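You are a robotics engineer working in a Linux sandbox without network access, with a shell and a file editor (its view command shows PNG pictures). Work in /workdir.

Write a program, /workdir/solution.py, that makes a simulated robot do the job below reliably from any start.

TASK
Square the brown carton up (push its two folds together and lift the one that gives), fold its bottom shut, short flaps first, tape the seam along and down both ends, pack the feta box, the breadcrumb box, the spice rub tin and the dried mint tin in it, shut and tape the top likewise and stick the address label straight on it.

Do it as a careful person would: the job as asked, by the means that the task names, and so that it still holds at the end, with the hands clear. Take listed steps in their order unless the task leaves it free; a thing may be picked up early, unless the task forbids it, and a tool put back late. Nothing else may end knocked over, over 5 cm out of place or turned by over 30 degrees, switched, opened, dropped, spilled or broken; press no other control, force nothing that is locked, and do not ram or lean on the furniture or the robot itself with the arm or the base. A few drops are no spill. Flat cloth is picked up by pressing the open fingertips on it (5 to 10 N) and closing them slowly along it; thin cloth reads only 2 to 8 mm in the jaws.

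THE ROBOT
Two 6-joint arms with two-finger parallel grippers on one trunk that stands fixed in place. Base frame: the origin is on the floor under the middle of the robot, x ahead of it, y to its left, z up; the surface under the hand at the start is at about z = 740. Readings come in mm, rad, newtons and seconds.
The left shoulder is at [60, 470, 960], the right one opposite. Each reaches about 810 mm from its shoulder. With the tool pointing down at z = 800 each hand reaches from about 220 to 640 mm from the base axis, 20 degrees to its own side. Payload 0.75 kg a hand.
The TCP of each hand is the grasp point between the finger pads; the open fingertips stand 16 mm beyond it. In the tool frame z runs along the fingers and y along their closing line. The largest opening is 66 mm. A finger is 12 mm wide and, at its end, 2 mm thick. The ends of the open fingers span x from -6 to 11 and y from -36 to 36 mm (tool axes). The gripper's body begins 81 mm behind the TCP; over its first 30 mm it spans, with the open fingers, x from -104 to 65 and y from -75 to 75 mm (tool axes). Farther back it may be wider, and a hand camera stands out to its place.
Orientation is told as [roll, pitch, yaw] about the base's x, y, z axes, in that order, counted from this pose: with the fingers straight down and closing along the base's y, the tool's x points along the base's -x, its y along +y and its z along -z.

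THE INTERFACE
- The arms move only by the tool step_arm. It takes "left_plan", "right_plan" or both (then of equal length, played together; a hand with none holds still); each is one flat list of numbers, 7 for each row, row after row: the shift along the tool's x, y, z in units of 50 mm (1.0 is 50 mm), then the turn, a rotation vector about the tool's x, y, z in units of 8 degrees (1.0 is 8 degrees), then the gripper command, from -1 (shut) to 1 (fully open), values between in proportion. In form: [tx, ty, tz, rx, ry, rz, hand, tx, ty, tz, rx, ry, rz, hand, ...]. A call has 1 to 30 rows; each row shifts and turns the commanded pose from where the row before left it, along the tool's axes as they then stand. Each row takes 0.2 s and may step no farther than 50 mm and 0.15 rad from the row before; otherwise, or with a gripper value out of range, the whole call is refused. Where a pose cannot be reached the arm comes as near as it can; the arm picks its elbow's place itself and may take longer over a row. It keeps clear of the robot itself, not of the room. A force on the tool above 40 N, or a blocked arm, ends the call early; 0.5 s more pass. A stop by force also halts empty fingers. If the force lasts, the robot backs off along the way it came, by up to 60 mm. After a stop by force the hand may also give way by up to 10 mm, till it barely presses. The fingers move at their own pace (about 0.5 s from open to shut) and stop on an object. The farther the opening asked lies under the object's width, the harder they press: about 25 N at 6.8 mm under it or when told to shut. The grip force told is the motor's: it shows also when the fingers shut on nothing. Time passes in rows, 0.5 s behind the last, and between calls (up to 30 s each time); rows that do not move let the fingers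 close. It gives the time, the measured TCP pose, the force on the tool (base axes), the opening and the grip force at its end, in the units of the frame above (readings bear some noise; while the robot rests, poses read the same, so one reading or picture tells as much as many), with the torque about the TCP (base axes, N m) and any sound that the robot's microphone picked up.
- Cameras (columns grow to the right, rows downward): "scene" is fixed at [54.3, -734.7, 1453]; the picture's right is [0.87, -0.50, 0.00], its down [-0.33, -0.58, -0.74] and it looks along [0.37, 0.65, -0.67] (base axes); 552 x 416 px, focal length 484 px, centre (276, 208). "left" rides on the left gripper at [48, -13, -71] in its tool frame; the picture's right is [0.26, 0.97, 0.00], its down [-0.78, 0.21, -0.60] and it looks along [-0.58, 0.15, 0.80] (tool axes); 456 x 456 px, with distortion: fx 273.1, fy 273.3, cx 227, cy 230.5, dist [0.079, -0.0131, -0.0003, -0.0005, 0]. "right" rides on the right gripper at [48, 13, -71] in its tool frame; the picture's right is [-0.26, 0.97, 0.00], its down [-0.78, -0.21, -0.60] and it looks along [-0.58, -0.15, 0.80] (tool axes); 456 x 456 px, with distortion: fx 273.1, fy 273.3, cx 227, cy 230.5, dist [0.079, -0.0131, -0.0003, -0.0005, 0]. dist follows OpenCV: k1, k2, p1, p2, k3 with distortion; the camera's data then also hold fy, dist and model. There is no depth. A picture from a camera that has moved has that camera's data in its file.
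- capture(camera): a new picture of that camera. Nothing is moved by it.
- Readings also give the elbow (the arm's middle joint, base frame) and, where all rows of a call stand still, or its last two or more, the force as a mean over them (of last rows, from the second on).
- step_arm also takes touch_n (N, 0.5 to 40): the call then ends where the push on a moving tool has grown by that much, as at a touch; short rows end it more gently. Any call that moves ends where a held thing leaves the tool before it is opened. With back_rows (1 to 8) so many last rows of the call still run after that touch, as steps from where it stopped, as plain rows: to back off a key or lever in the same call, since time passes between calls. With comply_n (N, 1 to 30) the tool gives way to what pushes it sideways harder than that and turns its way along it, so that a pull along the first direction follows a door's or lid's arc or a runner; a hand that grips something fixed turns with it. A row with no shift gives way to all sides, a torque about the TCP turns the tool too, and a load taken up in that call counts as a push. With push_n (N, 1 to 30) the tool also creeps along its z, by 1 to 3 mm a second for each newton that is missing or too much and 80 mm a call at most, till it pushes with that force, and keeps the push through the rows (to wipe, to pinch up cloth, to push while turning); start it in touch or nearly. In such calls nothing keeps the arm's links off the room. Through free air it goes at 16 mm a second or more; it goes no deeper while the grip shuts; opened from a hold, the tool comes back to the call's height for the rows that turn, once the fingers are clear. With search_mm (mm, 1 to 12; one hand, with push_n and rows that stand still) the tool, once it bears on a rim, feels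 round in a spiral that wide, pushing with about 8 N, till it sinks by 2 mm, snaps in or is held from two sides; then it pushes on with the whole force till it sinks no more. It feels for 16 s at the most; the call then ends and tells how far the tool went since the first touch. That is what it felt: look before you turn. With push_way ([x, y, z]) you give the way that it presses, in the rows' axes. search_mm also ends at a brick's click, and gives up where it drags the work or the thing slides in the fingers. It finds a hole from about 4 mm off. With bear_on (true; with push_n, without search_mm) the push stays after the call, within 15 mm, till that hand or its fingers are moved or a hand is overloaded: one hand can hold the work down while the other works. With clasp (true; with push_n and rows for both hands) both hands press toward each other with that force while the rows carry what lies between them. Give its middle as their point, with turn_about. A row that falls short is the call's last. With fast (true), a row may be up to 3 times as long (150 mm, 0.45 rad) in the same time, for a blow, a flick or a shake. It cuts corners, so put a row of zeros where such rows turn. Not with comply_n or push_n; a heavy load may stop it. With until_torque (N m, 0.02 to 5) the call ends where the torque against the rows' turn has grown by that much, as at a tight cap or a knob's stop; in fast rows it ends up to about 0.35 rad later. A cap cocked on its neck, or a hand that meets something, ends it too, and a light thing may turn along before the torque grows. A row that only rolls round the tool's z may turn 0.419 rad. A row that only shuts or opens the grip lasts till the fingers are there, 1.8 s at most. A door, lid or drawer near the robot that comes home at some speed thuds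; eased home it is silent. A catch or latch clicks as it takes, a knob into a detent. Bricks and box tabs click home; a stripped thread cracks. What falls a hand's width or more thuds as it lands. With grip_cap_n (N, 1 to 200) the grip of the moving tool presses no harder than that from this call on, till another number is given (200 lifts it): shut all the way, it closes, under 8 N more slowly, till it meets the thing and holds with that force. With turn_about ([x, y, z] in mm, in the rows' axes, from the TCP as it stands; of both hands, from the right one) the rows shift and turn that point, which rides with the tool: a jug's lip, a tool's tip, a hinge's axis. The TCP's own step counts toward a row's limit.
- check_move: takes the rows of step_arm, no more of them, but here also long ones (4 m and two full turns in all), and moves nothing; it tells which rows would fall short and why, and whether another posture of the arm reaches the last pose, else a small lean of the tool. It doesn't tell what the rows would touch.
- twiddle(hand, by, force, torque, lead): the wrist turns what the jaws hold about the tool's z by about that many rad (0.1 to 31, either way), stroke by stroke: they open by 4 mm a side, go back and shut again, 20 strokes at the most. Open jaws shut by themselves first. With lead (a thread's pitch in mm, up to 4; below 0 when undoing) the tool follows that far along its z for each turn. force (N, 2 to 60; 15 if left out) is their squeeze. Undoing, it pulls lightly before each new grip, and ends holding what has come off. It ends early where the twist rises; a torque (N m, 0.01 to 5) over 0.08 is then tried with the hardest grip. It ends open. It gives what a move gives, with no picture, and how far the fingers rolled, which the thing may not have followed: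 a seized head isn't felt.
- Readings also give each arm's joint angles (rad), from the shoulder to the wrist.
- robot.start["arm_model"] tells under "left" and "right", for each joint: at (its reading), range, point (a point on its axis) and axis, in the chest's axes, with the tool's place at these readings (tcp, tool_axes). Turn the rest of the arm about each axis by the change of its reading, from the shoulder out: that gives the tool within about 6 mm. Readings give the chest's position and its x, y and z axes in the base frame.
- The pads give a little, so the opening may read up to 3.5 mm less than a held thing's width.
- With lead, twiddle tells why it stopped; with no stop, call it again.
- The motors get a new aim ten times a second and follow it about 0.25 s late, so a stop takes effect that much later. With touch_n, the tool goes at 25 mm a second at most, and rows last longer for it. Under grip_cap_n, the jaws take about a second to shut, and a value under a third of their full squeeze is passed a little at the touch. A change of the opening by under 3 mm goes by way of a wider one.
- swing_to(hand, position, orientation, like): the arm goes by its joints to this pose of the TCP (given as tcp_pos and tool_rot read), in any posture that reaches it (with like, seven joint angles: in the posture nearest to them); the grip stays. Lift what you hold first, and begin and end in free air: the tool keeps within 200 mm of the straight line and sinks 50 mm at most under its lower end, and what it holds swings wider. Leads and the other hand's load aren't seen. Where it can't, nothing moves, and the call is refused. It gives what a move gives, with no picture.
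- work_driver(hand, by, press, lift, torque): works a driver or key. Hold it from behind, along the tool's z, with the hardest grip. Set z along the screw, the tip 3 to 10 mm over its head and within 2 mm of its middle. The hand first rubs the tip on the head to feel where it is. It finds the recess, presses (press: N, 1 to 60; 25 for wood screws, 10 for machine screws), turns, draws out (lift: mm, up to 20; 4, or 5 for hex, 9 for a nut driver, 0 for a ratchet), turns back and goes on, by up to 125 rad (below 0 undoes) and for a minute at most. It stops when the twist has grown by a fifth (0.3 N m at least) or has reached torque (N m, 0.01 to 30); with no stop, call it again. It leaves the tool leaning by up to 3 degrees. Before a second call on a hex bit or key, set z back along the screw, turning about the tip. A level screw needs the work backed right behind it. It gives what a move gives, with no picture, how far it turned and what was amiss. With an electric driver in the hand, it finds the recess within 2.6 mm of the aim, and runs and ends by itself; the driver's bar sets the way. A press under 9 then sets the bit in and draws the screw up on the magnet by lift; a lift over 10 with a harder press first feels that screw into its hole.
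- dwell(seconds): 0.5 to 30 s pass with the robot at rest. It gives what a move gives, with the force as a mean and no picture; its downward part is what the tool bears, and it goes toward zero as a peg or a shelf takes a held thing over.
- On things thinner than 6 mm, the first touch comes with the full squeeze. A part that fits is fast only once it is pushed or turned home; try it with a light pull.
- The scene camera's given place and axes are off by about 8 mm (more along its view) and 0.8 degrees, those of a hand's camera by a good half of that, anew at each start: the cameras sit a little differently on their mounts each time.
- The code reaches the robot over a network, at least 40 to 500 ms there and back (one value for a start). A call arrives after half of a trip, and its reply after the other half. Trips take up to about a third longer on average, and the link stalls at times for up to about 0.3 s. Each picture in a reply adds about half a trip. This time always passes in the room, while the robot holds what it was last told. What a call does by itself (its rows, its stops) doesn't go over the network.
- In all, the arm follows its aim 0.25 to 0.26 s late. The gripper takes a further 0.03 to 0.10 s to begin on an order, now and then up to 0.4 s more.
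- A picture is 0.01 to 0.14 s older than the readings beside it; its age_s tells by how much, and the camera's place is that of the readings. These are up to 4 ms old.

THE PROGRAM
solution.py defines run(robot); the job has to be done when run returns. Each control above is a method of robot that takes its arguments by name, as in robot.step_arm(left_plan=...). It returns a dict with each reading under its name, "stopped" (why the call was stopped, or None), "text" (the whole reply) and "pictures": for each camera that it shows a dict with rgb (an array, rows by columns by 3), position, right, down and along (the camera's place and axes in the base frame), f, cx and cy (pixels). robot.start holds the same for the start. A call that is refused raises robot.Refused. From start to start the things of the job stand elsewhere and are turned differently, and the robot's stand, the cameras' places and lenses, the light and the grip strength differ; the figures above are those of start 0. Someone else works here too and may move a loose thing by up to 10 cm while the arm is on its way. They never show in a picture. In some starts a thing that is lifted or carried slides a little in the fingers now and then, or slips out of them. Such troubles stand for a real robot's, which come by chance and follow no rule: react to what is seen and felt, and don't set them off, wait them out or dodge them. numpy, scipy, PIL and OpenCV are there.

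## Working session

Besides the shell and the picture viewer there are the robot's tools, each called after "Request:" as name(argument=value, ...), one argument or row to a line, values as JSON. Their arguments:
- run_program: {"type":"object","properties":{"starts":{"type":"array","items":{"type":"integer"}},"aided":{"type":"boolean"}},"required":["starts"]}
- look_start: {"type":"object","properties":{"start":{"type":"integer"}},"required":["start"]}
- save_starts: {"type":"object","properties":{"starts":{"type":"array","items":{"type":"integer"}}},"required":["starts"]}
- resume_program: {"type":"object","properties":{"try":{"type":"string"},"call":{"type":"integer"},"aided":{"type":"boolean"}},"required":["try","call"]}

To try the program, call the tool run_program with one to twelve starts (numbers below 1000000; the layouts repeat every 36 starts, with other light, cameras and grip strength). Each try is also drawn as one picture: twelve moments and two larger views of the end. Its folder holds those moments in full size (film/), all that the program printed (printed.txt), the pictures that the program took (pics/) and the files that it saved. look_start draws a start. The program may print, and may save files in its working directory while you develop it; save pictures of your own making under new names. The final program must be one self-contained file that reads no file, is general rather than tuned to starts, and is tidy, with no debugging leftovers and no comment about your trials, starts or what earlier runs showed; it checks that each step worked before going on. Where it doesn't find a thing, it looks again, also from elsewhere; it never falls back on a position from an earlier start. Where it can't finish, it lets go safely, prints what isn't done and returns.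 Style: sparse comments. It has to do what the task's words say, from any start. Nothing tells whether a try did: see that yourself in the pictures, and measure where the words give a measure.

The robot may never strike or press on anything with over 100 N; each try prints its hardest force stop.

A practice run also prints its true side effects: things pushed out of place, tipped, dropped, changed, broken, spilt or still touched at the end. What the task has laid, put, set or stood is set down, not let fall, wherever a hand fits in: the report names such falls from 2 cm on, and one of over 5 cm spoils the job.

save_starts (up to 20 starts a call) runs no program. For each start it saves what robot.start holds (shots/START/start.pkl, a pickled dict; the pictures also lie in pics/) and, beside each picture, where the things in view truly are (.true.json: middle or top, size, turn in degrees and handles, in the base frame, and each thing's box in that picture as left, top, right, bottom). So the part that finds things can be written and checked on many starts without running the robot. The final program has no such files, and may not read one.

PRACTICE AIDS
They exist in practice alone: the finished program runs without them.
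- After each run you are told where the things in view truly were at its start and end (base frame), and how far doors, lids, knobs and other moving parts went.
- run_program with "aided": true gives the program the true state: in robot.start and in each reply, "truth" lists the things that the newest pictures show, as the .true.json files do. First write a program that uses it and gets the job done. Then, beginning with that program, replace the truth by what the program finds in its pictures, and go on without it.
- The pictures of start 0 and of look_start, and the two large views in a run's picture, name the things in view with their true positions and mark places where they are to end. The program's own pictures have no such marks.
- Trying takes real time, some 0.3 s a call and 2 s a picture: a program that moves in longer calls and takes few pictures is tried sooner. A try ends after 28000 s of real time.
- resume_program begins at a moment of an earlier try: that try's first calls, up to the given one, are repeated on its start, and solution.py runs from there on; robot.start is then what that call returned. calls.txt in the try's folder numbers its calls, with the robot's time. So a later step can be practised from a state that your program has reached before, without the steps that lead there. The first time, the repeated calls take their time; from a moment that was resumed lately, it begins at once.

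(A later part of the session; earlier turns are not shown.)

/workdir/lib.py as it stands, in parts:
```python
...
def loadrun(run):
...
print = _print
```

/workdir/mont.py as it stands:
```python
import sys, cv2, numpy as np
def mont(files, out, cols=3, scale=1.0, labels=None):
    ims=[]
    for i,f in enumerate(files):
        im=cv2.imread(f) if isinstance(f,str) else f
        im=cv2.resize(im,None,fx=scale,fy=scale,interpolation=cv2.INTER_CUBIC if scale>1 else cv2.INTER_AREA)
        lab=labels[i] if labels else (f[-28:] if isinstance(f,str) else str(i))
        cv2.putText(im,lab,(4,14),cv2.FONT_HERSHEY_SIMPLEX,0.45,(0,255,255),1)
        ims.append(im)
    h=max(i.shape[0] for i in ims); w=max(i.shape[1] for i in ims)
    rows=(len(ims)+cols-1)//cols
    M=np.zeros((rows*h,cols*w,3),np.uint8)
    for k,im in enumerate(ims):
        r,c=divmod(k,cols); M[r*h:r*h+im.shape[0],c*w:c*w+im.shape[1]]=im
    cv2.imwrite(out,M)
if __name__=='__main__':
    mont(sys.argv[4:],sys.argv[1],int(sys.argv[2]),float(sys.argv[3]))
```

```bash
cd /workdir; cat src/things.py; cat src/body.py
```

```text
class Thing:
    """Something on the table. Its pose is x, y and the heading of its length; e and n are its level axes."""
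    sure, period, height, half = 0.5, 360, 30.0, 50.0

    def __init__(self, name, pose):
        self.name, self.moved = name, 0.0
        self.place(pose)

    def place(self, pose):
        self.pose = A(pose, float)
        self.centre, self.turn = A([pose[0], pose[1], TABLE]), float(pose[2])
        self.e, self.n, self.axes = heading(self.turn), heading(self.turn + 90), rot(EZ, self.turn)

    def at(self, x, y, z):
        return self.centre + self.axes @ A([x, y, z])

    def solids(self, *spans):
        return [box.moved(self.at(0, 0, 0), self.axes) for box in spans]

    def sight(self, views, reach):
        """Takes the pose from the views if they show the thing within reach."""
        pose, score = self.find(views, reach)
        if score > self.sure:
            turn = wrap(pose[2] - self.turn, self.period)
            self.moved = math.dist(pose[:2], self.pose[:2]) + abs(math.radians(turn)) * self.half
            self.place([pose[0], pose[1], self.turn + turn])
        return score > self.sure


class Sleeve(Thing):
    """The carton before it stands up. x runs from the left fold to the right one, from its middle when flat."""
    sure, half = 0.17, 150.0

    def __init__(self, pose, angle=0.0):
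        super().__init__('carton', pose)
        self.angle = angle

    @property
    def height(self):
        return 10 + 160 * math.sin(math.radians(self.angle))

    def boxes(self):
        shift = 160 * math.cos(math.radians(self.angle))
        return self.solids(span((min(-198, shift - 198), max(40, shift + 38)), (-131, 131), (0, self.height)))

    def find(self, views, reach):
        if reach > 200:
            return fit_edges(views, sleeve_lines(self.angle), self.pose, (150, reach, 180))
        return fit_edges(views, sleeve_lines(self.angle), self.pose, (reach, reach, 8 + reach / 9))

    def gauge(self, views):
        """Finds how far the walls stand up, and where; returns how well that fits."""
        fits = {a: Sleeve(self.pose, a).find(views, 240 if len(views) > 3 and not a else 150) for a in (0, 18, 40, 65, 90)}
        rough = max(fits, key=lambda a: fits[a][1])
        fits = {a: Sleeve(fits[rough][0], a).find(views, 36) for a in range(rough - 12, rough + 13, 6) if a == 0 or 12 <= a <= 96}
        angle = max(fits, key=lambda a: fits[a][1])
        angle = 90 if angle > 80 and 90 in fits else angle
        if fits[angle][1] > self.sure:
            self.angle = angle
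            self.place(fits[angle][0])
        return fits[angle][1]


RIM = {'bottom': 177.5, 'top': 100.5}
LID = 8.0
SPREAD = -52.0


class Carton(Thing):
    """x runs along the seam to the right, y across it, z up from the creases of the upper short flaps."""
    sure, period, half = 0.19, 180, 120.0

    def __init__(self, pose, side, short=0.0, long=0.0):
        super().__init__('carton', pose)
        self.side, self.height, self.home, self.short, self.long = side, RIM[side], self.pose, [short] * 2, [long] * 2

    def at(self, x, y, z):
        return super().at(x, y, z + self.height)

    def block(self, above):
        return self.solids(span((-119, 119), (-84, 84), (-self.height, above)))

    def walls(self):
        walls = self.solids(*[span((-118, 118), (80 * k, 84 * k), (-self.height, 4)) for k in (-1, 1)],
                            *[span((115 * k, 119 * k), (-80, 80), (-self.height, 0)) for k in (-1, 1)])
        flap = span((-2, 2), (-80, 80), (0, 81))
        return walls + [flap.moved(self.at(117 * k, 0, 0), self.axes @ rot(EY, -k * a)) for k, a in zip((-1, 1), self.short)]

    def long_flaps(self):
        flap = span((-117, 117), (-2, 2), (0, 81))
        return [flap.moved(self.at(0, 82 * k, 4), self.axes @ rot(EX, k * a)) for k, a in zip((-1, 1), self.long)]

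    def boxes(self):
        return self.walls() + self.long_flaps()

    def find(self, views, reach):
        return fit_edges(views, carton_lines(TABLE + self.height, self.short, self.long), self.pose, (reach, reach, 8 + reach / 9))

    def flap_angle(self, views, long, sign):
        """90 if the flap doesn't stand out."""
        shut = (self.long if long else self.short)[sign > 0] > 75
        angles = np.arange((30 if shut else -90) if long else -30, 61, 3)
        *scores, flat = [edge_score(views, flap_lines(TABLE + self.height, long, sign, a), self.pose[None], 3)[0] for a in (*angles, 87)]
        least = max(0.26 if shut else 0.1 if long else 0.22, 0 if long else flat + 0.06)
        return float(angles[np.argmax(scores)]) if max(scores) > least else 90.0

    def gauge(self, views):
        """Finds how the flaps stand, and the carton; returns how well that fits."""
        pose, score = self.find(views, 120)
        for short, long in ((0, 0), (0, SPREAD), (90, 0), (90, SPREAD), (90, 52), (90, 90)) if score < 0.24 else ():
            pose, score = max((pose, score), Carton(self.pose, self.side, short, long).find(views, 120), key=lambda fit: fit[1])
        if score > self.sure:
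            self.place(pose)
            self.short, self.long = ([self.flap_angle(views, long, sign) for sign in (-1, 1)] for long in (False, True))
        return score


class Item(Thing):
    """One of the goods; floor is the level that it stands on."""

    def __init__(self, name, colour, size):
        super().__init__(name, (400, 130, 0))
        self.colour, self.size, self.round, self.floor = colour, A(size, float), size[0] == size[1], BOARD
        self.period, self.half = 180, 0.0 if self.round else size[0] / 2

    @property
    def foot(self):
        return self.centre + EZ * (self.floor - TABLE)

    def boxes(self):
        return [Box(self.foot + EZ * self.size[2] / 2, self.axes, self.size)]

    def find(self, views, reach):
        a, b, height = self.size
        shape = [prism((-a / 2, a / 2), (-b / 2, b / 2), (self.floor, self.floor + height), self.round)]
        turns = [self.turn] if self.round else [self.turn, self.turn + 60, self.turn - 60]
        guesses = [(x, y, turn) for x, y in patches(views, self.colour, self.floor + 0.7 * height, self.pose, reach) for turn in turns]
        return fit_colour(views, self.colour, shape, [self.pose] + guesses, 0 if self.round else 12)

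    def headings(self):
        return [self.turn + k for k in (range(0, 360, 30) if self.round else (0, 180))]

    def hold(self, foot, toward, grip, height=0.0, force=0.0):
        """The hand's stop for the item at foot; grip is its lean and how far ahead of the middle it holds."""
        return Stop(foot + EZ * (self.size[2] - 2 + height) + heading(toward) * grip[1], lean(grip[0], heading(toward)), None, -EZ * force)

    def way(self, foot, toward, grip, height=90):
        return [self.hold(foot, toward, grip, z)._replace(grip=1.0) for z in (height, 0)]


BOARD = 748.0
GOODS = [('feta box', 'blue', (85, 52, 36)), ('breadcrumb box', 'yellow', (90, 50, 40)),
         ('spice rub tin', 'red', (54, 54, 38)), ('dried mint tin', 'green', (50, 50, 42))]
ROLLER = A([141.0, -47.5, 0.0])
GUN_HOLD = A([-42.0, -16.5, -7.0])
GUN_GRIP = tool_axes([math.sin(math.radians(40)), 0, -math.cos(math.radians(40))], y=-EY)
GUN_PLAY = 0.002
GUN_SHAPE = [span((-18, 89), (-43, 63), (-29, 29)), span((-153, -18), (-28, -5), (-17, 17)), span((89, 153), (-60, -5), (-29, 29))]
GUN_RED = [prism((-153, -24), (-26.7, -6.3), (751, 787)), prism((-2, 73), (-27.5, 47.5), (795, 796), True)]


class Gun(Thing):
    """x runs from the handle to the roller, z through the roll; hold and grip are the hand's pose on it."""
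    sure, half = 0.62, 100.0

    def __init__(self, pose=(450, -540, 0)):
        super().__init__('tape gun', pose)
        self.hold, self.grip, self.home = GUN_HOLD, GUN_GRIP, None

    def at(self, x, y, z):
        return super().at(x, y, z + 29)

    def boxes(self):
        return self.solids(*GUN_SHAPE)

    def find(self, views, reach):
        hubs = patches(views, 'red', 797, self.pose, reach + 40)
        guesses = [(*(hub - rot(EZ, turn)[:2, :2] @ (35.5, 10)), turn) for hub in hubs for turn in range(-180, 180, 20)]
        return fit_colour(views, 'red', GUN_RED, [self.pose] + guesses, 6)

    def over(self, height, force=0.0):
        return Stop(self.at(*self.hold) + EZ * height, self.axes @ self.grip, None, -EZ * force)

    def skewed(self, angle):
        """The gun turned about the place where it is held."""
        gun = Gun((*(self.at(*self.hold) - rot(EZ, self.turn + angle) @ self.hold)[:2], self.turn + angle))
        gun.hold, gun.grip = self.hold, self.grip
        return gun

    def correct(self, shift, droop):
        """Takes in that the roller lies so far along z, and that the nose has sunk by the angle."""
        back = rot(EY, -droop)
        self.hold, self.grip = ROLLER + back @ (self.hold - ROLLER - EZ * shift), back @ self.grip

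    def load(self, arm):
        points = np.vstack([box.edges(25) for box in GUN_SHAPE])
        arm.take(self, 0.45, *[(p - self.hold) @ self.grip for p in (10 * EX, points, ROLLER)])

    def on(self, box, x, z, tilt, along=0.0, up=0.0):
        """The roller at x, z over the lid, the handle tilted ahead, pushing along the run and up."""
        ahead, g = -box.e, math.radians(tilt)
        down, side = -EZ * math.cos(g) - ahead * math.sin(g), np.cross(EZ, ahead)
        axes, push = np.column_stack([down, np.cross(side, down), side]), ahead * along + EZ * up
        twist = GUN_PLAY * np.cross(ROLLER - self.hold, push @ axes)[2]
        return Stop(box.at(x, 0, LID + z) + axes @ (self.hold - ROLLER), axes @ rot(EZ, twist) @ self.grip, None, push)

    def run(self, box, *points):
        return [self.on(box, *point) for point in points]


class Label(Thing):
    """It lies on its feeder, with the end that points to the robot standing out."""
    period = 180

    def __init__(self, pose=(590, 80, 0), height=75.0):
        super().__init__('address label', pose)
        self.height = height

    def boxes(self):
        return self.solids(span((-33, 85), (-60, 60), (0, 75)))

    def find(self, views, reach):
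        level = TABLE + self.height
        guesses = [(x, y, self.turn + k) for x, y in patches(views, 'white', level, self.pose, reach) for k in (0, 60, -60)]
        return fit_colour(views, 'white', [prism((-57, 57), (-38, 38), (level,))], guesses)


def leaflet_boxes(views):
    """The leaflet that leans behind the work, if it shows."""
    strip = [[A([(x, k * (210 + more), TABLE + 1.39 * max(x, 0)) for x in (-more, 70) for k in (-1, 1)]) for more in (0, 16)]]
    pose, score = fit_colour(views, 'white', strip, [(x, y, 0) for x in (630, 680, 730) for y in (-150, -270, -390)], 6)
    sheet = span((0, 10), (-215, 215), (0, 330))
    return [sheet.moved(A([*pose[:2], TABLE]), rot(EZ, pose[2]) @ rot(EY, 36))] if score > 0.3 else []


def lookouts(rig, thing):
    """Takes the free hands to one place after another from which they see the thing."""
    near, far = sorted(rig.arms.values(), key=lambda arm: math.dist(shoulder(arm.hand), thing.centre))
    looks = [(near, 0, 0, 0), (far, 0, 0, 0), (near, 50, 0, 0), (near, -50, 0, 0),
             (near, 0, 0, 150), (near, 0, 0, -150), (near, 0, 120, 0), (far, 25, -100, 0)]
    for arm, swing, x, y in looks:
        target = thing.centre + A([x, y, thing.height])
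        toward = bearing(target - shoulder(arm.hand)) + swing
        options = [(k, toward + h, 0) for k in (12, 20, 4, 27, 34, 41, 48, -4) for h in (0, 20, -20)]
        if arm.load is None:
            with contextlib.suppress(NoRoom):
                point_camera(rig, arm, target, min(440, 260 + 1.4 * thing.half), options)
                yield arm


def locate(rig, thing, views=(), reach=120.0):
    """Finds the thing in the views, or else in more of them from elsewhere."""
    views, more = list(views), lookouts(rig, thing)
    while not (views and thing.sight(views, reach)):
        arm = next(more, None)
        if arm is None:
            raise Failed(f'the {thing.name} is not in sight')
        views.append(rig.look(arm))
        reach += 25 * (len(views) > 2)
    rig.world[thing.name] = thing.boxes()


def inspect(rig, *states):
    """Looks at the carton from two sides at least; returns the one of these states that it is in, and the views."""
    rig.world['carton'] = states[0].boxes()
    views, more = [], lookouts(rig, states[0])
    for arms in itertools.chain([set(itertools.islice(more, 2))], ([arm] for arm in more)):
        views += [rig.look(arm) for arm in rig.arms.values() if arm in arms]
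        scores = [state.gauge(views) for state in states]
        best = states[np.argmax(scores)]
        if len(views) > 1 and max(scores) > best.sure and best.sight(views, 12):
            rig.world['carton'] = best.boxes()
            return best, views
    raise Failed('the carton is not in sight')


def confirm(rig, thing, arm, slack):
    """A last look before the hand closes in."""
    if thing.sight([rig.look(arm)], 130):
        rig.world[thing.name] = thing.boxes()
        if thing.moved > slack:
            raise Failed(f'the {thing.name} has been moved')
    elif thing.name not in rig.hidden:
        back_off(rig)
        locate(rig, thing)
        if thing.moved < 15:
            rig.hidden.add(thing.name)
        raise Failed(f'the {thing.name} did not show from close by')


def survey(rig):
    """Finds the carton, the goods, the tape gun and the label."""
    views = calibrate(rig)
    sleeve, goods, gun, label = Sleeve((440, -250, -90)), [Item(*data) for data in GOODS], Gun(), Label()
    for target, toward in (((640, -300), 15), ((440, -300), 25), ((440, -560), -10)):
        options = [(k, toward + h, 0) for k in (0, 10, 20) for h in (0, 20, -20)]
        point_camera(rig, rig.right, A([*target, TABLE]), 370, options, 0.335)
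        views.append(rig.look(rig.right))
    rig.world['leaflet'] = leaflet_boxes(views)
    for thing, reach in [(item, 280) for item in goods] + [(label, 220), (gun, 260), (sleeve, 240)]:
        locate(rig, thing, views, reach)
    middle = np.mean([item.centre for item in goods], 0)
    rig.world['board'] = [span((-112, 112), (-112, 112), (0, 8)).moved(middle, goods[0].axes)]
    return sleeve, goods, gun, label
class Box:
    def __init__(self, centre, axes, size):
        self.centre, self.axes, self.half = A(centre, float), axes, A(size, float) / 2
        self.reach = np.abs(axes) @ self.half

    def distance(self, points):
        d = np.abs((points - self.centre) @ self.axes) - self.half
        return np.linalg.norm(np.maximum(d, 0), axis=-1) + np.minimum(d.max(-1), 0)

    def moved(self, p, R):
        return Box(p + R @ self.centre, R @ self.axes, self.half * 2)

    def edges(self, step=14.0):
        lines = [np.linspace(-h, h, 2 + int(2 * h / step)) for h in self.half]
        grid = np.stack(np.meshgrid(*lines), -1).reshape(-1, 3)
        return self.centre + grid[(np.abs(grid) > self.half - 1e-6).sum(1) >= 2] @ self.axes.T


def span(x, y, z):
    ends = A([x, y, z], float)
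    return Box(ends.mean(1), np.eye(3), np.abs(ends[:, 1] - ends[:, 0]))


@functools.lru_cache(None)
def hand_shape(hand, opening):
    """The hand as boxes in the tool's axes, and points on them."""
    s, g = SIDE[hand], opening / 2
    boxes = [span((-24, 24), (-75, 75), (-100, -73)), span((-38, 15), (-22, 22), (-133, -100)),
             span((-110, -62), (-22, 22), (-138, -96)), span((-62, -38), (-10, 10), (-133, -117)),
             span((24, 62), (5 * s, 21 * s), (-92, -65)), span((-36, 36), (-36, 36), (-230, -133))]
    for k in (-1, 1):
        boxes += [span(x, (k * g, k * (g + thick)), z) for x, thick, z in (
            ((-2, 10), 4, (5, 15.5)), ((-6, 13), 9, (-7, 5)), ((-14, 16), 15, (-20, -7)),
            ((-22, 22), 20, (-35, -20)), ((-26, 27), 23, (-73, -35)))]
    return boxes, np.vstack([box.edges() for box in boxes])


def arm_shape(arm, q, grip):
    """Hand and forearm as boxes in the base frame, and points on them."""
    p, R, joints, axes = chain(arm.hand, q)
    boxes, points = hand_shape(arm.hand, round(33 * (grip + 1)))
    fore = Box((joints[2] + joints[3]) / 2 + arm.stand, tool_axes(axes[3], y=axes[1]), (60, 60, FORE + 40))
    return [box.moved(p + arm.stand, R) for box in boxes] + [fore], np.vstack([p + arm.stand + np.vstack([points, arm.held]) @ R.T, fore.edges(25)])


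def clearance(points, boxes):
    least, low, high = 60.0, points.min(0), points.max(0)
    for box in boxes:
        if np.maximum(low - box.centre - box.reach, box.centre - box.reach - high).max() < max(least, 0):
            least = min(least, float(box.distance(points).min()))
    return least
```

```bash
cd /workdir; ls runs/068_start85 runs/068_start85/film; ls runs/068_start85/pics | head -80 | tr '\n' ' '; cat lib.py
```

```text
runs/068_start85:
calls.txt
ck_1.pkl
ck_2.pkl
ck_3.pkl
ck_4.pkl
ck_5.pkl
ck_6.pkl
film
film.png
log.pkl
notes.txt
pics
printed.txt
solution.py

runs/068_start85/film:
00_0s.png
01_28s.png
02_82s.png
03_109s.png
04_136s.png
05_173s.png
06_224s.png
07_287s.png
08_357s.png
09_445s.png
10_560s.png
11_632s.png
000_left.json 000_left.png 000_right.json 000_right.png 000_scene.json 000_scene.png 004_left.json 004_left.png 007_left.json 007_left.png 009_left.json 009_left.png 011_left.json 011_left.png 014_left.json 014_left.png 016_left.json 016_left.png 019_right.json 019_right.png 021_right.json 021_right.png 024_right.json 024_right.png 026_right.json 026_right.png 029_right.json 029_right.png 031_right.json 031_right.png 034_right.json 034_right.png 036_right.json 036_right.png 038_right.json 038_right.png 039_scene.json 039_scene.png 042_right.json 042_right.png 047_right.json 047_right.png 064_right.json 064_right.png 070_right.json 070_right.png 103_left.json 103_left.png 104_right.json 104_right.png 105_scene.json 105_scene.png 125_left.json 125_left.png 126_right.json 126_right.png 127_scene.json 127_scene.png 165_left.json 165_left.png 166_right.json 166_right.png 180_left.json 180_left.png 181_right.json 181_right.png 182_scene.json 182_scene.png 188_right.json 188_right.png 194_right.json 194_right.png 206_left.json 206_left.png 238_right.json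 238_right.png 243_left.json 243_left.png 244_right.json 244_right.png import os, pickle, sys
for f in 'base cam body rig calib see things square carry fold tape pack label main dev'.split():
    if os.path.exists(f'/workdir/src/{f}.py'): exec(compile(open(f'/workdir/src/{f}.py').read(),f'/workdir/src/{f}.py','exec'))
from mont import mont
np.set_printoptions(suppress=True, linewidth=170, precision=2)
import glob
def rundir(run): return sorted(glob.glob(f'/workdir/runs/{run}*'))[0]
def mkarm(d):
    a=Arm.__new__(Arm); a.stand=np.zeros(3); a.tip=TIP; a.__dict__.update(d); return a
def loadrun(run):
    L=pickle.load(open(rundir(run)+'/log.pkl','rb')); V=[]; last=L['log'][-1][4]
    arms={h:mkarm(last[h]) for h in SIDE}; files=sorted(glob.glob(rundir(run)+'/pics/*.png'),key=lambda f:int(os.path.basename(f).split('_')[0])); files=[f for f in files if '/000_' not in f][-len(L['views']):]
    for e in L['views']:
        v=View.__new__(View); v.__dict__.update(e['view']); v.n=e['n']; v.rgb=e['view']['rgb'] if 'rgb' in e['view'] else cv2.imread(files[len(V)])[...,::-1].copy(); v.who=e.get('who'); v.cam=e['cam']; v.truth={t['name']:t for t in e['truth'] or []}; v.arms={h:mkarm(e['arms'][h]) for h in SIDE}
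        for h in SIDE: v.arms[h].offset=arms[h].offset; v.arms[h].stand=arms[h].stand
        if v.cam!='scene': v.arm=arms[v.cam]; v.p,v.R=v.arm.camera(v.shot)
        V.append(v)
    return L['log'],V,arms
def bgr(v): return cv2.cvtColor(v.rgb,cv2.COLOR_RGB2BGR)
def draw(im,v,P,col=(0,255,0),closed=True,k=1):
    P=A(P,float); Q=np.vstack([np.linspace(a,b,8) for a,b in zip(P,np.roll(P,-1,0))][:None if closed else -1])
    if (((Q-v.p)@v.R[:,2])<10).any(): return
    cv2.polylines(im,[(((v.project(Q)+.5)*k-.5)*16).astype(np.int32)],False,col,1,cv2.LINE_AA,4)
def outline(t):
    s=A(t['size']); c=A(t['centre'])
    if 'tin' in t['name']: a=np.linspace(0,2*np.pi,24); P=np.column_stack([np.cos(a)*s[0]/2,np.sin(a)*s[0]/2,np.full(24,s[2]/2)])
    else: P=A([[-1,-1,1],[1,-1,1],[1,1,1],[-1,1,1]])*s/2
    return P@rot(EZ,t['yaw']).T+c
def flat_outline(T):
    t=T['brown carton']; return A([[-115,-131,10],[275,-131,10],[275,131,10],[-115,131,10]])@rot(EZ,t['yaw']).T+t['centre']
def upright(im,v): return im if v.cam=='scene' else cv2.rotate(im,cv2.ROTATE_180)
def sheet(run,out='v/a.png',cols=4,scale=.8,ns=None):
    log,V,arms=loadrun(run); V=[v for v in V if ns is None or v.n in ns]
    mont([upright(bgr(v),v) for v in V],out,cols,scale,[f'{v.n} {v.cam}' for v in V])

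def zoom(run,point,ns=None,out='v/a.png',cols=4,k=3,w=60,h=45,cam='scene'):
    log,V,arms=loadrun(run); ims=[]; names=[]
    for v in V:
        if v.cam==cam and (ns is None or v.n in ns):
            u=v.project(point).astype(int); im=np.pad(bgr(v),((200,200),(200,200),(0,0)))[u[1]+200-h:u[1]+200+h,u[0]+200-w:u[0]+200+w]
            ims.append(cv2.resize(im,None,fx=k,fy=k,interpolation=cv2.INTER_CUBIC)); names.append(str(v.n))
    mont(ims,out,cols,1,names)
def true_sleeve(v, last={}):
    T=v.truth; t=T.get('brown carton')
    if t: return A([*(A(t['centre'])+79*heading(t['yaw']))[:2],t['yaw']])
def over(v,lines,pose,col=(0,255,0),im=None):
    im=bgr(v) if im is None else im
    for l in placed_at(A(lines,float),pose): draw(im,v,l,col,False)
    return im
print = _print
```

```bash
cd /workdir; python3 -c "
from mont import mont
import cv2
ims=[cv2.imread(f) for f in ['runs/068_start85/film/09_445s.png','runs/068_start85/film/10_560s.png','runs/068_start85/pics/000_scene.png','runs/068_start89/pics/000_scene.png']]
print([i.shape for i in ims])
mont(ims,'v/a.png',2,1.3,['445','560','85 start','89 start'])
"; python3 - <<'E'
from lib import *
log,V,arms=loadrun('068_start85')
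print([(v.n,v.cam) for v in V if v.n>240])
for v in V:
    if v.n in (254,259,273): print(v.n, v.truth.get('feta box'))
print(V[0].truth.keys())
E
```

```text
[(400, 640, 3), (400, 640, 3), (416, 552, 3), (416, 552, 3)]
[(249, 'left'), (250, 'right'), (251, 'scene'), (254, 'left'), (259, 'left'), (273, 'right'), (274, 'scene'), (276, 'left'), (278, 'right'), (280, 'left'), (282, 'left'), (284, 'left'), (286, 'left'), (288, 'left'), (290, 'right'), (291, 'scene'), (293, 'left'), (295, 'right'), (297, 'left'), (299, 'left'), (301, 'left'), (303, 'left'), (305, 'left'), (307, 'right'), (308, 'scene')]
254 {'name': 'feta box', 'centre': [385.0, 123.0, 766.0], 'size': [85.0, 52.0, 36.0], 'yaw': 95.0, 'tilt': 0, 'foot_top_z': [748.0, 784.0]}
259 {'name': 'feta box', 'centre': [385.0, 123.0, 766.0], 'size': [85.0, 52.0, 36.0], 'yaw': 95.0, 'tilt': 0, 'foot_top_z': [748.0, 784.0]}
273 {'name': 'feta box', 'centre': [204.0, -30.0, 64.0], 'size': [85.0, 52.0, 36.0], 'yaw': -119.0, 'tilt': 0, 'foot_top_z': [46.0, 82.0]}
dict_keys(['brown carton', 'feta box', 'brown carton inside', 'breadcrumb box', 'spice rub tin', 'dried mint tin', 'address label', 'goods board', 'label feeder', 'brown carton left wall', 'brown carton left top flap', 'brown carton left bottom flap', 'brown carton front top flap', 'brown carton front bottom flap', 'brown carton back bottom flap', 'brown carton back wall'])
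```

View /workdir/v/a.png

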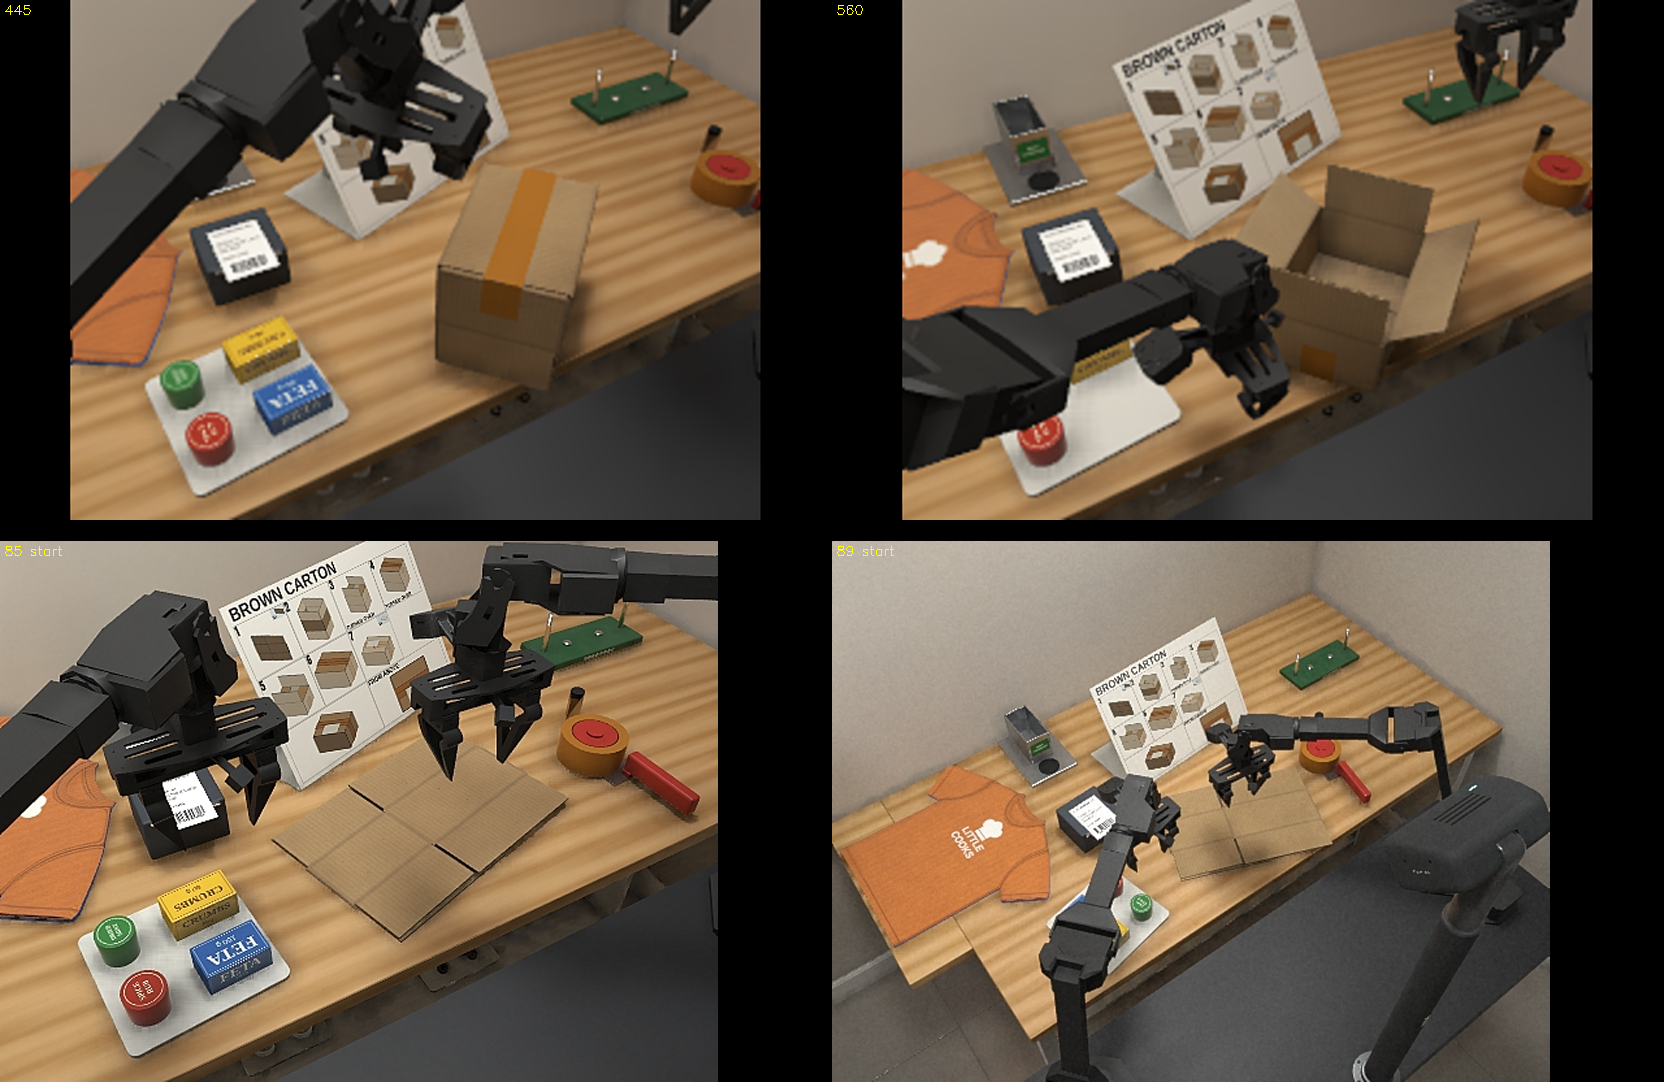

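```bash
cd /workdir; cat src/cam.py; cat src/calib.py; cat src/see.py; ls shots/0 shots/0/pics
```

```text
class View:
    """A picture with its camera; R holds the picture's right, down and along as columns."""

    def __init__(self, pic):
        self.rgb = np.ascontiguousarray(pic['rgb'])
        self.p = A(pic['position'], float)
        u, _, vt = np.linalg.svd(np.column_stack([pic['right'], pic['down'], pic['along']]))
        self.R = u @ vt
        self.f = A([pic['f'], pic.get('fy', pic['f'])], float)
        self.c = A([pic['cx'], pic['cy']], float)
        self.dist = A(pic.get('dist', np.zeros(5)), float)
        self.h, self.w = self.rgb.shape[:2]

    def project(self, P, p=None, R=None):
        X = (np.asarray(P, float) - (self.p if p is None else p)) @ (self.R if R is None else R)
        z = np.maximum(X[..., 2], 1.0)
        x, y = X[..., 0] / z, X[..., 1] / z
        k1, k2, p1, p2, _ = self.dist
        r2 = np.minimum(x * x + y * y, 3.0)
        k = 1 + k1 * r2 + k2 * r2 * r2
        return np.stack([x * k + 2 * p1 * x * y + p2 * (r2 + 2 * x * x),
                         y * k + p1 * (r2 + 2 * y * y) + 2 * p2 * x * y], -1) * self.f + self.c

    def rays(self, uv):
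        n = (np.asarray(uv, float).reshape(-1, 2) - self.c) / self.f
        n = cv2.undistortPoints(n.reshape(-1, 1, 2), np.eye(3), self.dist).reshape(-1, 2)
        return np.column_stack([n, np.ones(len(n))]) @ self.R.T

    def on_level(self, uv, z):
        d = self.rays(uv)
        return self.p + d * ((z - self.p[2]) / np.minimum(d[:, 2], -1e-3))[:, None]

    def sample(self, image, P):
        """The image's values where the points lie; 0 outside the picture."""
        P = np.asarray(P, float)
        uv = self.project(P.reshape(-1, 3))
        uv[(P.reshape(-1, 3) - self.p) @ self.R[:, 2] < 15] = -9
        values = [map_coordinates(layer, uv.T[::-1], order=1) for layer in np.atleast_3d(image).transpose(2, 0, 1)]
        return np.stack(values, -1).reshape(P.shape[:-1] + image.shape[2:])
ERROR_SPREAD = np.r_[np.radians([1.2, 0.4, 0.5, 2.5, 1.5, 3.0]), [4.0] * 3, np.radians([0.45] * 3), [1.0, 1.0, 2.0]]


def finger_mask(view):
    """255 where the open fingers leave the picture free."""
    dark = (cv2.blur(view.rgb, (3, 3)).max(2) < 75).astype(np.uint8)
    dark[:150] = 0
    dark = cv2.morphologyEx(dark, cv2.MORPH_OPEN, np.ones((9, 9)))
    _, parts = cv2.connectedComponents(dark)
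    border = np.unique(np.r_[parts[:, 0], parts[:, -1], parts[-1]])
    return np.where(np.isin(parts, border[border > 0]), 0, 255).astype(np.uint8)


TOPS = {'blue': 784.0, 'yellow': 788.0, 'red': 786.0, 'green': 790.0, 'white': 815.0}


def colours(view):
    hue, sat, val = cv2.split(cv2.cvtColor(cv2.blur(view.rgb, (2, 2)), cv2.COLOR_RGB2HSV).astype(int))
    lit = val > 50
    return {'white': (sat < 45) & (val > 170),
            'blue': lit & (hue > 98) & (hue < 125) & (sat > 80),
            'yellow': lit & (hue >= 20) & (hue < 32) & (sat > 150),
            'red': lit & ((hue < 6) | (hue > 172)) & (sat > 110),
            'green': lit & (hue > 45) & (hue < 85) & (sat > 70)}


def level_features(view):
    """SIFT features of the picture as laid onto the level of the goods."""
    scale, level, corner = 0.9, 775.0, A([220.0, -700.0])
    grey, mask, masks, features = cv2.cvtColor(view.rgb, cv2.COLOR_RGB2GRAY), finger_mask(view), colours(view), []
    for first in range(0, 1330, 448):
        rows = np.arange(first - 64, first + 512)
        P = np.dstack([np.stack(np.meshgrid(np.arange(620), rows), -1) * scale + corner, np.full((len(rows), 620), level)])
        uv = view.project(P).astype(np.float32)
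        free = cv2.remap(mask, uv, None, cv2.INTER_NEAREST)
        free[((P - view.p) @ view.R[:, 2] < 50) | (np.linalg.norm(P - view.p, axis=2) > 620)] = 0
        free = cv2.erode(free, np.ones((17, 17)))
        free[:64] = free[-64:] = 0
        keys, codes = cv2.SIFT_create(contrastThreshold=0.015).detectAndCompute(cv2.remap(grey, uv, None, cv2.INTER_CUBIC), free)
        features += [(-k.response, k.pt[0], k.pt[1] + rows[0], k.angle, *codes[i]) for i, k in enumerate(keys)]
    if len(features) < 10:
        return None
    features = A(sorted(features)[:1500], np.float32)
    P = np.column_stack([features[:, 1:3] * scale + corner, np.full(len(features), level)])
    rays, (u, v) = (P - view.p) @ view.R, np.clip(view.project(P).astype(int), 0, view.w - 1).T
    height = np.full(len(P), np.nan)
    for name, mask in masks.items():
        height[cv2.blur(mask.astype(np.float32), (15, 15))[v, u] > 0.35] = TOPS[name]
    return dict(xy=P[:, :2], height=height, seen=rays[:, :2] / rays[:, 2:], codes=features[:, 4:].copy(), angle=features[:, 3])


def feature_tracks(features):
    parent = {}

    def root(a):
        while parent.setdefault(a, a) != a:
            a = parent[a]
        return a

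    matcher = cv2.BFMatcher()
    for i, a in enumerate(features):
        for j, b in enumerate(features[:i]):
            if a is None or b is None:
                continue
            pairs = A([(m.queryIdx, m.trainIdx) for m, n in matcher.knnMatch(a['codes'], b['codes'], 2)
                       if m.distance < 0.75 * n.distance], int).reshape(-1, 2)
            near = np.linalg.norm(a['xy'][pairs[:, 0]] - b['xy'][pairs[:, 1]], axis=1) < 120
            upright = np.abs((a['angle'][pairs[:, 0]] - b['angle'][pairs[:, 1]] + 180) % 360 - 180) < 25
            pairs = pairs[near & upright]
            if len(pairs) < 12:
                continue
            _, good = cv2.findEssentialMat(a['seen'][pairs[:, 0]], b['seen'][pairs[:, 1]], np.eye(3), cv2.RANSAC, 0.99, 0.004)
            if good is not None and good.sum() >= 10:
                for m, n in pairs[good.ravel() > 0]:
                    parent[root((i, m))] = root((j, n))
    groups = {}
    for key in list(parent):
        groups.setdefault(root(key), []).append(key)
    return [g for g in groups.values() if len({i for i, _ in g}) == len(g) > 1]


def camera_jacobian(view):
    """How the camera's place and turn change with the arm's 15 errors."""
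    _, R, P, axes = chain(view.arm.hand, view.shot[0] + view.arm.offset)
    J = np.zeros((6, 15))
    J[:3, :6], J[3:, :6] = np.cross(axes, view.p - view.arm.stand - P).T, axes.T
    J[:3, 6:9] = J[3:, 9:12] = R
    J[:3, 12:] = np.eye(3)
    return J


def adjust(arms, views, features):
    """Fits joint offsets and camera mounts to the features."""
    tracks = feature_tracks(features)
    if len(tracks) < 30:
        raise Failed('the pictures of the table do not match up')
    cam = A([i for g in tracks for i, _ in g])
    point = A([k for k, g in enumerate(tracks) for _ in g])
    seen = A([features[i]['seen'][m] for g in tracks for i, m in g])
    X = A([[*np.mean([features[i]['xy'][m] for i, m in g], 0), 770.0] for g in tracks])
    height = A([np.median([features[i]['height'][m] for i, m in g]) for g in tracks])
    prior = np.tile(ERROR_SPREAD, 2) ** -2.0
    for scale in (30, 20, 10, 6, 4, 3, 2, 1.5, 1, 1, 0.7, 0.7, 0.6, 0.6):
        JV = np.zeros((len(views), 6, 30))
        for k, view in enumerate(views):
            first = 15 * arms.index(view.arm)
            JV[k, :, first:first + 15] = camera_jacobian(view)
        R, w = A([v.R for v in views])[cam], X[point] - A([v.p for v in views])[cam]
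        Y = np.einsum('nij,ni->nj', R, w)
        Y[:, 2] = np.maximum(Y[:, 2], 30)
        miss = (Y[:, :2] / Y[:, 2:] - seen) * 273
        JX = np.zeros((len(cam), 2, 3))
        JX[:, 0, 0] = JX[:, 1, 1] = 1 / Y[:, 2]
        JX[:, :, 2] = -Y[:, :2] / Y[:, 2:] ** 2
        weight = 2 / np.sqrt(1 + (miss ** 2).sum(1) / scale ** 2)
        JX = 273 * weight[:, None, None] * JX @ R.transpose(0, 2, 1)
        JE = np.concatenate([-JX, np.cross(JX, w[:, None])], 2) @ JV[cam]
        miss *= weight[:, None]
        V, W, g = np.tile(np.eye(3) * 1e-4, (len(X), 1, 1)), np.zeros((len(X), 30, 3)), np.zeros((len(X), 3))
        np.add.at(V, point, JX.transpose(0, 2, 1) @ JX)
        np.add.at(W, point, JE.transpose(0, 2, 1) @ JX)
        np.add.at(g, point, np.einsum('nij,ni->nj', JX, miss))
        if scale < 3:
            above = np.nan_to_num(X[:, 2] - height, nan=1e3)
            firm = 1.5 / (1 + (above / (3 * scale)) ** 2) ** 2
            V[:, 2, 2] += firm
            g[:, 2] += firm * above
        Vi = np.linalg.inv(V)
        errors = np.concatenate([np.r_[a.offset, a.mount, a.stand] for a in arms])
        H = np.einsum('nia,nib->ab', JE, JE) - np.einsum('nak,nbk->ab', W @ Vi, W) + np.diag(prior)
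        step = -np.linalg.solve(H, np.einsum('nia,ni->a', JE, miss) - np.einsum('nak,nk->a', W @ Vi, g) + prior * errors)
        X -= np.einsum('nij,nj->ni', Vi, g + np.einsum('nak,a->nk', W, step))
        for arm, e in zip(arms, (errors + step).reshape(2, 15)):
            arm.goal = arm.goal + e[:6] - arm.offset
            arm.offset, arm.mount, arm.stand = e[:6], e[6:12], e[12:]
        for view in views:
            view.p, view.R = view.arm.camera(view.shot)


SURVEY = {'left': [[36, 42, 50, 27, 95, 50], [19, 11, 94, 38, 62, 94], [43, 15, 95, 27, 37, 122],
                   [30, -31, 143, 61, 26, 66], [13, 35, 68, 44, 108, -9], [75, 0, 112, -40, 88, -19]],
          'right': [[27, 37, 57, 52, 84, 67], [39, 17, 79, 23, 47, 136], [62, 50, 33, 2, 63, 136],
                    [58, 23, 90, 44, 25, 50], [58, 38, 48, -25, 73, -81], [72, 45, 46, -34, 111, -21]]}


def calibrate(rig):
    """The hands look at the table from many postures; that tells where they truly are."""
    views = []
    rig.swing_to(rig.right, PARKED)
    rig.swing_to(rig.left, np.radians(SURVEY['left'][0]))
    for arm in (rig.left, rig.right):
        for k, posture in enumerate(SURVEY[arm.hand]):
            plans = {arm: arm.swing([np.radians(posture)], speed=42)}
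            if k == 0 and arm is rig.right:
                plans[rig.left] = rig.left.swing([PARKED], speed=42)
                plans[arm] = arm.wait(4) + plans[arm]
            rig.play(plans, rest=1)
            views.append(rig.look(arm))
    adjust([rig.left, rig.right], views, [level_features(v) for v in views])
    return views
def point_camera(rig, arm, target, distance, options, slant=0.24):
    """Gets the target into the picture, clear of the fingers, from the first good (lean, heading, roll)."""
    sight = camera_frame(arm.hand)[0] + unit([-slant, -0.25 * slant * SIDE[arm.hand], 0.96]) * distance
    poses = {(k, h, roll): lean(k, heading(h), roll) for k, h, roll in options}
    ways = {option: [Stop(target - R @ sight, R, 1.0)] * 2 for option, R in poses.items()}
    rig.travel(arm, rig.choose(arm, ways, (), enough=12)[1], 1.0, speed=42, rest=1)


def placed_at(points, poses):
    """The points, turned and shifted by each of the poses (x, y, degrees)."""
    poses = np.asarray(poses, float)
    poses = poses.reshape(poses.shape[:-1] + (1,) * (points.ndim - 1) + (3,))
    c, s = np.cos(np.radians(poses[..., 2])), np.sin(np.radians(poses[..., 2]))
    x, y, z = np.moveaxis(points, -1, 0)
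    return np.stack(np.broadcast_arrays(poses[..., 0] + c * x - s * y, poses[..., 1] + s * x + c * y, z), -1)


def pose_grid(pose, reach, step):
    lines = [c + np.arange(-(r // s), r // s + 1) * s for c, r, s in zip(pose, reach, step)]
    return np.stack(np.meshgrid(*lines), -1).reshape(-1, 3)


def climb(score, pose, step, rounds):
    """The best pose nearby and its score, by ever smaller steps."""
    step = A(step, float)
    for _ in range(rounds):
        for _ in range(12):
            poses = np.vstack([pose, pose_grid(pose, step, step + (step == 0))])
            scores = score(poses)
            pose = poses[scores.argmax()]
            if scores.argmax() == 0:
                break
        step /= 2
    return pose, scores.max()


@functools.lru_cache(24)
def edge_maps(view, spread):
    """How much more than its surroundings each pixel looks like an edge (up to 126), for eight directions."""
    light = np.log(cv2.GaussianBlur(view.rgb.astype(np.float32), (0, 0), 0.9) + 12)
    gx, gy = cv2.Sobel(light, -1, 1, 0) / 8, cv2.Sobel(light, -1, 0, 1) / 8
    steps = [np.linalg.norm(gy * math.cos(a) - gx * math.sin(a), axis=2) for a in np.arange(8) * math.pi / 8]
    free = cv2.erode(finger_mask(view), np.ones((9 + spread,) * 2), borderValue=0) > 0
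    maps = []
    for across, along in zip(steps, steps[4:] + steps[:4]):
        edge = np.maximum(across - 0.7 * along, 0)
        edge = cv2.dilate(edge / (edge + 0.035), np.ones((spread, spread)))
        maps.append((np.floor(63 * (edge - cv2.blur(edge, (25 + 2 * spread,) * 2))).astype(np.int8) * 2 + 1) * free)
    return A(maps)


def edge_score(views, lines, poses, spread=1, gap=9.0):
    """How well the lines (pairs of points) lie on edges in the pictures, for each pose."""
    pieces = [np.linspace(a, b, 2 + int(np.linalg.norm(b - a) / gap)) for a, b in lines]
    first = np.concatenate([np.arange(len(p)) < len(p) - 1 for p in pieces]).nonzero()[0]
    P, total, seen = placed_at(np.vstack(pieces), poses), 0.0, 0.0
    for view in views:
        uv = view.project(P)
        (du, dv), (u, v) = np.moveaxis(uv[:, first + 1] - uv[:, first], -1, 0), np.moveaxis(uv[:, first + 1] + uv[:, first], -1, 0) / 2
        way = np.round(np.arctan2(dv, du) * 8 / math.pi) % 8
        found = map_coordinates(edge_maps(view, spread), [way, v, u], float, order=int(spread == 1)) / 126
        total, seen = total + found.sum(1), seen + (found != 0).sum(1)
    return total / np.maximum(seen, len(first) * min(0.8 * len(views), 1 + 0.3 * len(views)))


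def fit_edges(views, lines, guess, reach):
    """The pose within reach of the guess at which the lines fit best, and its score."""
    size = max(4, round(max(reach[:2]) / 16))
    poses, seeds = pose_grid(guess, reach, (size, size, size / 2)), [guess]
    coarse = np.concatenate([edge_score(views, lines, part, size | 1, 22) for part in np.array_split(poses, 1 + len(poses) // 1000)])
    coarse[(poses == guess).all(1)] = -1
    for _ in range(6):
        seeds.append(poses[coarse.argmax()])
        coarse[(np.abs(poses - seeds[-1]) <= A([2, 2, 1]) * size).all(1)] = -1
    seeds = [climb(lambda p: edge_score(views, lines, p, 3), seed, (3, 3, 1.5), 1)[0] for seed in seeds]
    fits = [climb(lambda p: edge_score(views, lines, p), seed, (1.5, 1.5, 0.8), 3) for seed in seeds]
    return max(fits, key=lambda fit: fit[1] - 0.03 * math.dist(fit[0][:2], guess[:2]) / max(150, *reach[:2]))


def sleeve_lines(angle):
    """The edges that show while the lying carton's walls stand at the angle."""
    rise = 160 * A([math.cos(math.radians(angle)), 0, math.sin(math.radians(angle))])
    left, foot = A([-196, 0, TABLE + 6]), A([36, 0, TABLE + 6])
    top, right = left + rise + 2 * EZ, foot + rise + EZ
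    rims = [(left, top), (top, right)] + [(foot, right)] * (angle > 20)
    lines = [[a + unit(b - a) * 4 + 130.5 * k * EY, b - unit(b - a) * 4 + 130.5 * k * EY] for a, b in rims for k in (-1, 1)]
    lines += [[p - 48 * EY, p + 48 * EY] for p in [left, right] + [top] * (angle > 20) + [foot - 5 * EZ] * (angle > 60)]
    slots = [left + 3 * EX, right - 3 * EX, top + 4 * EX, top - unit(rise) * 2]
    return A(lines + [[p + 55 * k * EY, p + 126 * k * EY] for p in slots for k in (-1, 1)])


def flap_lines(level, long, sign, angle):
    half, hinge, z = (112, 81, level + 4) if long else (76, 116, level)
    root, tip = [A([sign * (hinge - r * math.sin(math.radians(angle))), 0, z + r * math.cos(math.radians(angle))]) for r in (12, 80)]
    lines = A([[tip - half * EY, tip + half * EY]] + [[root + k * half * EY, tip + k * half * EY] for k in (-1, 1)])
    return lines[..., [1, 0, 2]] if long else lines


def carton_lines(z, short, long):
    """The edges of the standing carton that show from above: its rim at level z, its flaps at these angles."""
    lines = [[(118 * i, 83 * j, z - 90), (118 * i, 83 * j, z - 4)] for i in (-1, 1) for j in (-1, 1)]
    for sign, a, b in zip((-1, 1), short, long):
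        lines += list(flap_lines(z, False, sign, a)) if a < 75 else [[(117 * sign, -80, z + 5), (117 * sign, 80, z + 5)]]
        lines += list(flap_lines(z, True, sign, b)) if b < 75 else []
        lines += [] if -20 < b < 30 else [[(-114, 82.5 * sign, z + 6), (114, 82.5 * sign, z + 6)]]
    return A(lines)


@functools.lru_cache(64)
def tint(view, colour):
    """1 where the picture has the colour, -1 where it hasn't, 0 behind the fingers or in glare."""
    rgb = cv2.blur(view.rgb, (3, 3))
    hue, sat, val = cv2.split(cv2.cvtColor(rgb, cv2.COLOR_RGB2HSV).astype(int))
    chroma = np.ptp(rgb, axis=2)
    wood = np.median(np.r_[hue[(hue > 12) & (hue < 20) & (sat > 70) & (val > 100)], [16] * 3000])
    mask = {'blue': (hue > 98) & (hue < 125) & (chroma > 16) & ((sat > 45) | (val > 130)),
            'yellow': (hue > wood + 2) & (hue < 33) & (chroma > 55) & (sat > 90),
            'red': ((hue < 8) | (hue > 170)) & (chroma > 35) & (sat > 70),
            'green': (hue > 33) & (hue < 88) & (chroma > 14),
            'white': (val > 150) & (sat < 72)}[colour].astype(np.uint8)
    mask = cv2.morphologyEx(cv2.morphologyEx(mask, cv2.MORPH_OPEN, np.ones((3, 3))), cv2.MORPH_CLOSE, np.ones((7, 7)))
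    for patch in cv2.findContours(mask, cv2.RETR_EXTERNAL, cv2.CHAIN_APPROX_SIMPLE)[0]:
        hull = cv2.convexHull(patch)
        if colour != 'white' and cv2.contourArea(patch) > 0.6 * cv2.contourArea(hull):
            cv2.fillConvexPoly(mask, hull, 1)
    known = (cv2.erode(finger_mask(view), np.ones((5, 5))) > 0) & ((val < 240) | (sat > 90))
    return np.where(mask > 0, 1, -1 * known).astype(np.int8)


def patches(views, colour, level, near, reach):
    """Places on the level where patches of the colour lie, the largest first."""
    found = []
    for view in views:
        _, _, stats, middles = cv2.connectedComponentsWithStats((tint(view, colour) > 0).astype(np.uint8))
        for pixels, middle in zip(stats[1:, 4], middles[1:]):
            P = view.on_level(middle, level)[0]
            area = pixels * (np.linalg.norm(P - view.p) / view.f[0]) ** 2
            if 500 < area < 16000 and (np.abs(P[:2] - near[:2]) < reach).all():
                found.append((-area, *P[:2]))
    places = []
    for _, x, y in sorted(found):
        if all(math.hypot(x - a, y - b) > 22 for a, b in places):
            places.append((x, y))
    return places[:8]


def covered(view, sums, solid, poses):
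    """The sum over the solid's outline of the map whose running row sums are given."""
    uv = view.project(placed_at(solid, poses))
    ring = uv[:, cv2.convexHull(uv[0].astype(np.float32), returnPoints=False)[:, 0]]
    step, n = np.roll(ring, -1, 1) - ring, 240 // ring.shape[1]
    u, v = np.moveaxis(ring[:, :, None] + step[:, :, None] * (np.arange(n)[:, None] + 0.5) / n, -1, 0)
    return (map_coordinates(sums, [v + 1, u + 0.5], float, order=1, mode='nearest').mean(2) * step[..., 1]).sum(1)


def prism(x, y, z, round_off=False):
    """Points round a block or an upright cylinder, and round a wider one."""
    a = np.radians(np.arange(0, 360, 20))
    ring = np.column_stack([np.cos(a), np.sin(a)]) if round_off else A([(1, 1), (1, -1), (-1, -1), (-1, 1)])
    middle, half = np.mean([x, y], 1), np.ptp([x, y], axis=1) / 2
    return [A([(*p, level) for p in middle + ring * (half + more) for level in z]) for more in (0, 9)]


def fit_colour(views, colour, prisms, guesses, turn=12.0):
    """The pose at which the prisms best cover the colour and nothing else; and how well, up to 1."""
    maps = {view: [np.pad(m, 1).cumsum(1, np.float32) for m in (tint(view, colour), np.abs(tint(view, colour)))] for view in views}

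    def scorer(pose):
        terms = []
        for inner, outer in prisms:
            areas, outline = {}, placed_at(outer, pose)
            for view in views:
                if ((outline - view.p) @ view.R[:, 2]).min() > 25:
                    area = cv2.contourArea(cv2.convexHull(view.project(outline).astype(np.float32)))
                    known = covered(view, maps[view][1], outer, [pose])[0]
                    if known > 0.28 * area:
                        areas[view] = 0.3 * area + 0.7 * known
            terms += [(view, inner, outer, area * len(areas) * len(prisms)) for view, area in areas.items()]
        return lambda poses: sum(((2 * covered(view, maps[view][0], inner, poses) - covered(view, maps[view][0], outer, poses)) / share
                                  for view, inner, outer, share in terms), np.zeros(len(poses)))

    rough = [climb(scorer(guess), guess, (8, 8, turn), 2)[0] for guess in map(A, guesses)]
    if not rough:
        return None, 0.0
    best = max(rough, key=lambda pose: scorer(pose)([pose])[0])
    return climb(scorer(best), best, (2, 2, turn / 4), 4)
shots/0:
pics
start.pkl

shots/0/pics:
000_left.json
000_left.png
000_left.true.json
000_right.json
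000_right.png
000_right.true.json
000_scene.json
000_scene.png
000_scene.true.json
```

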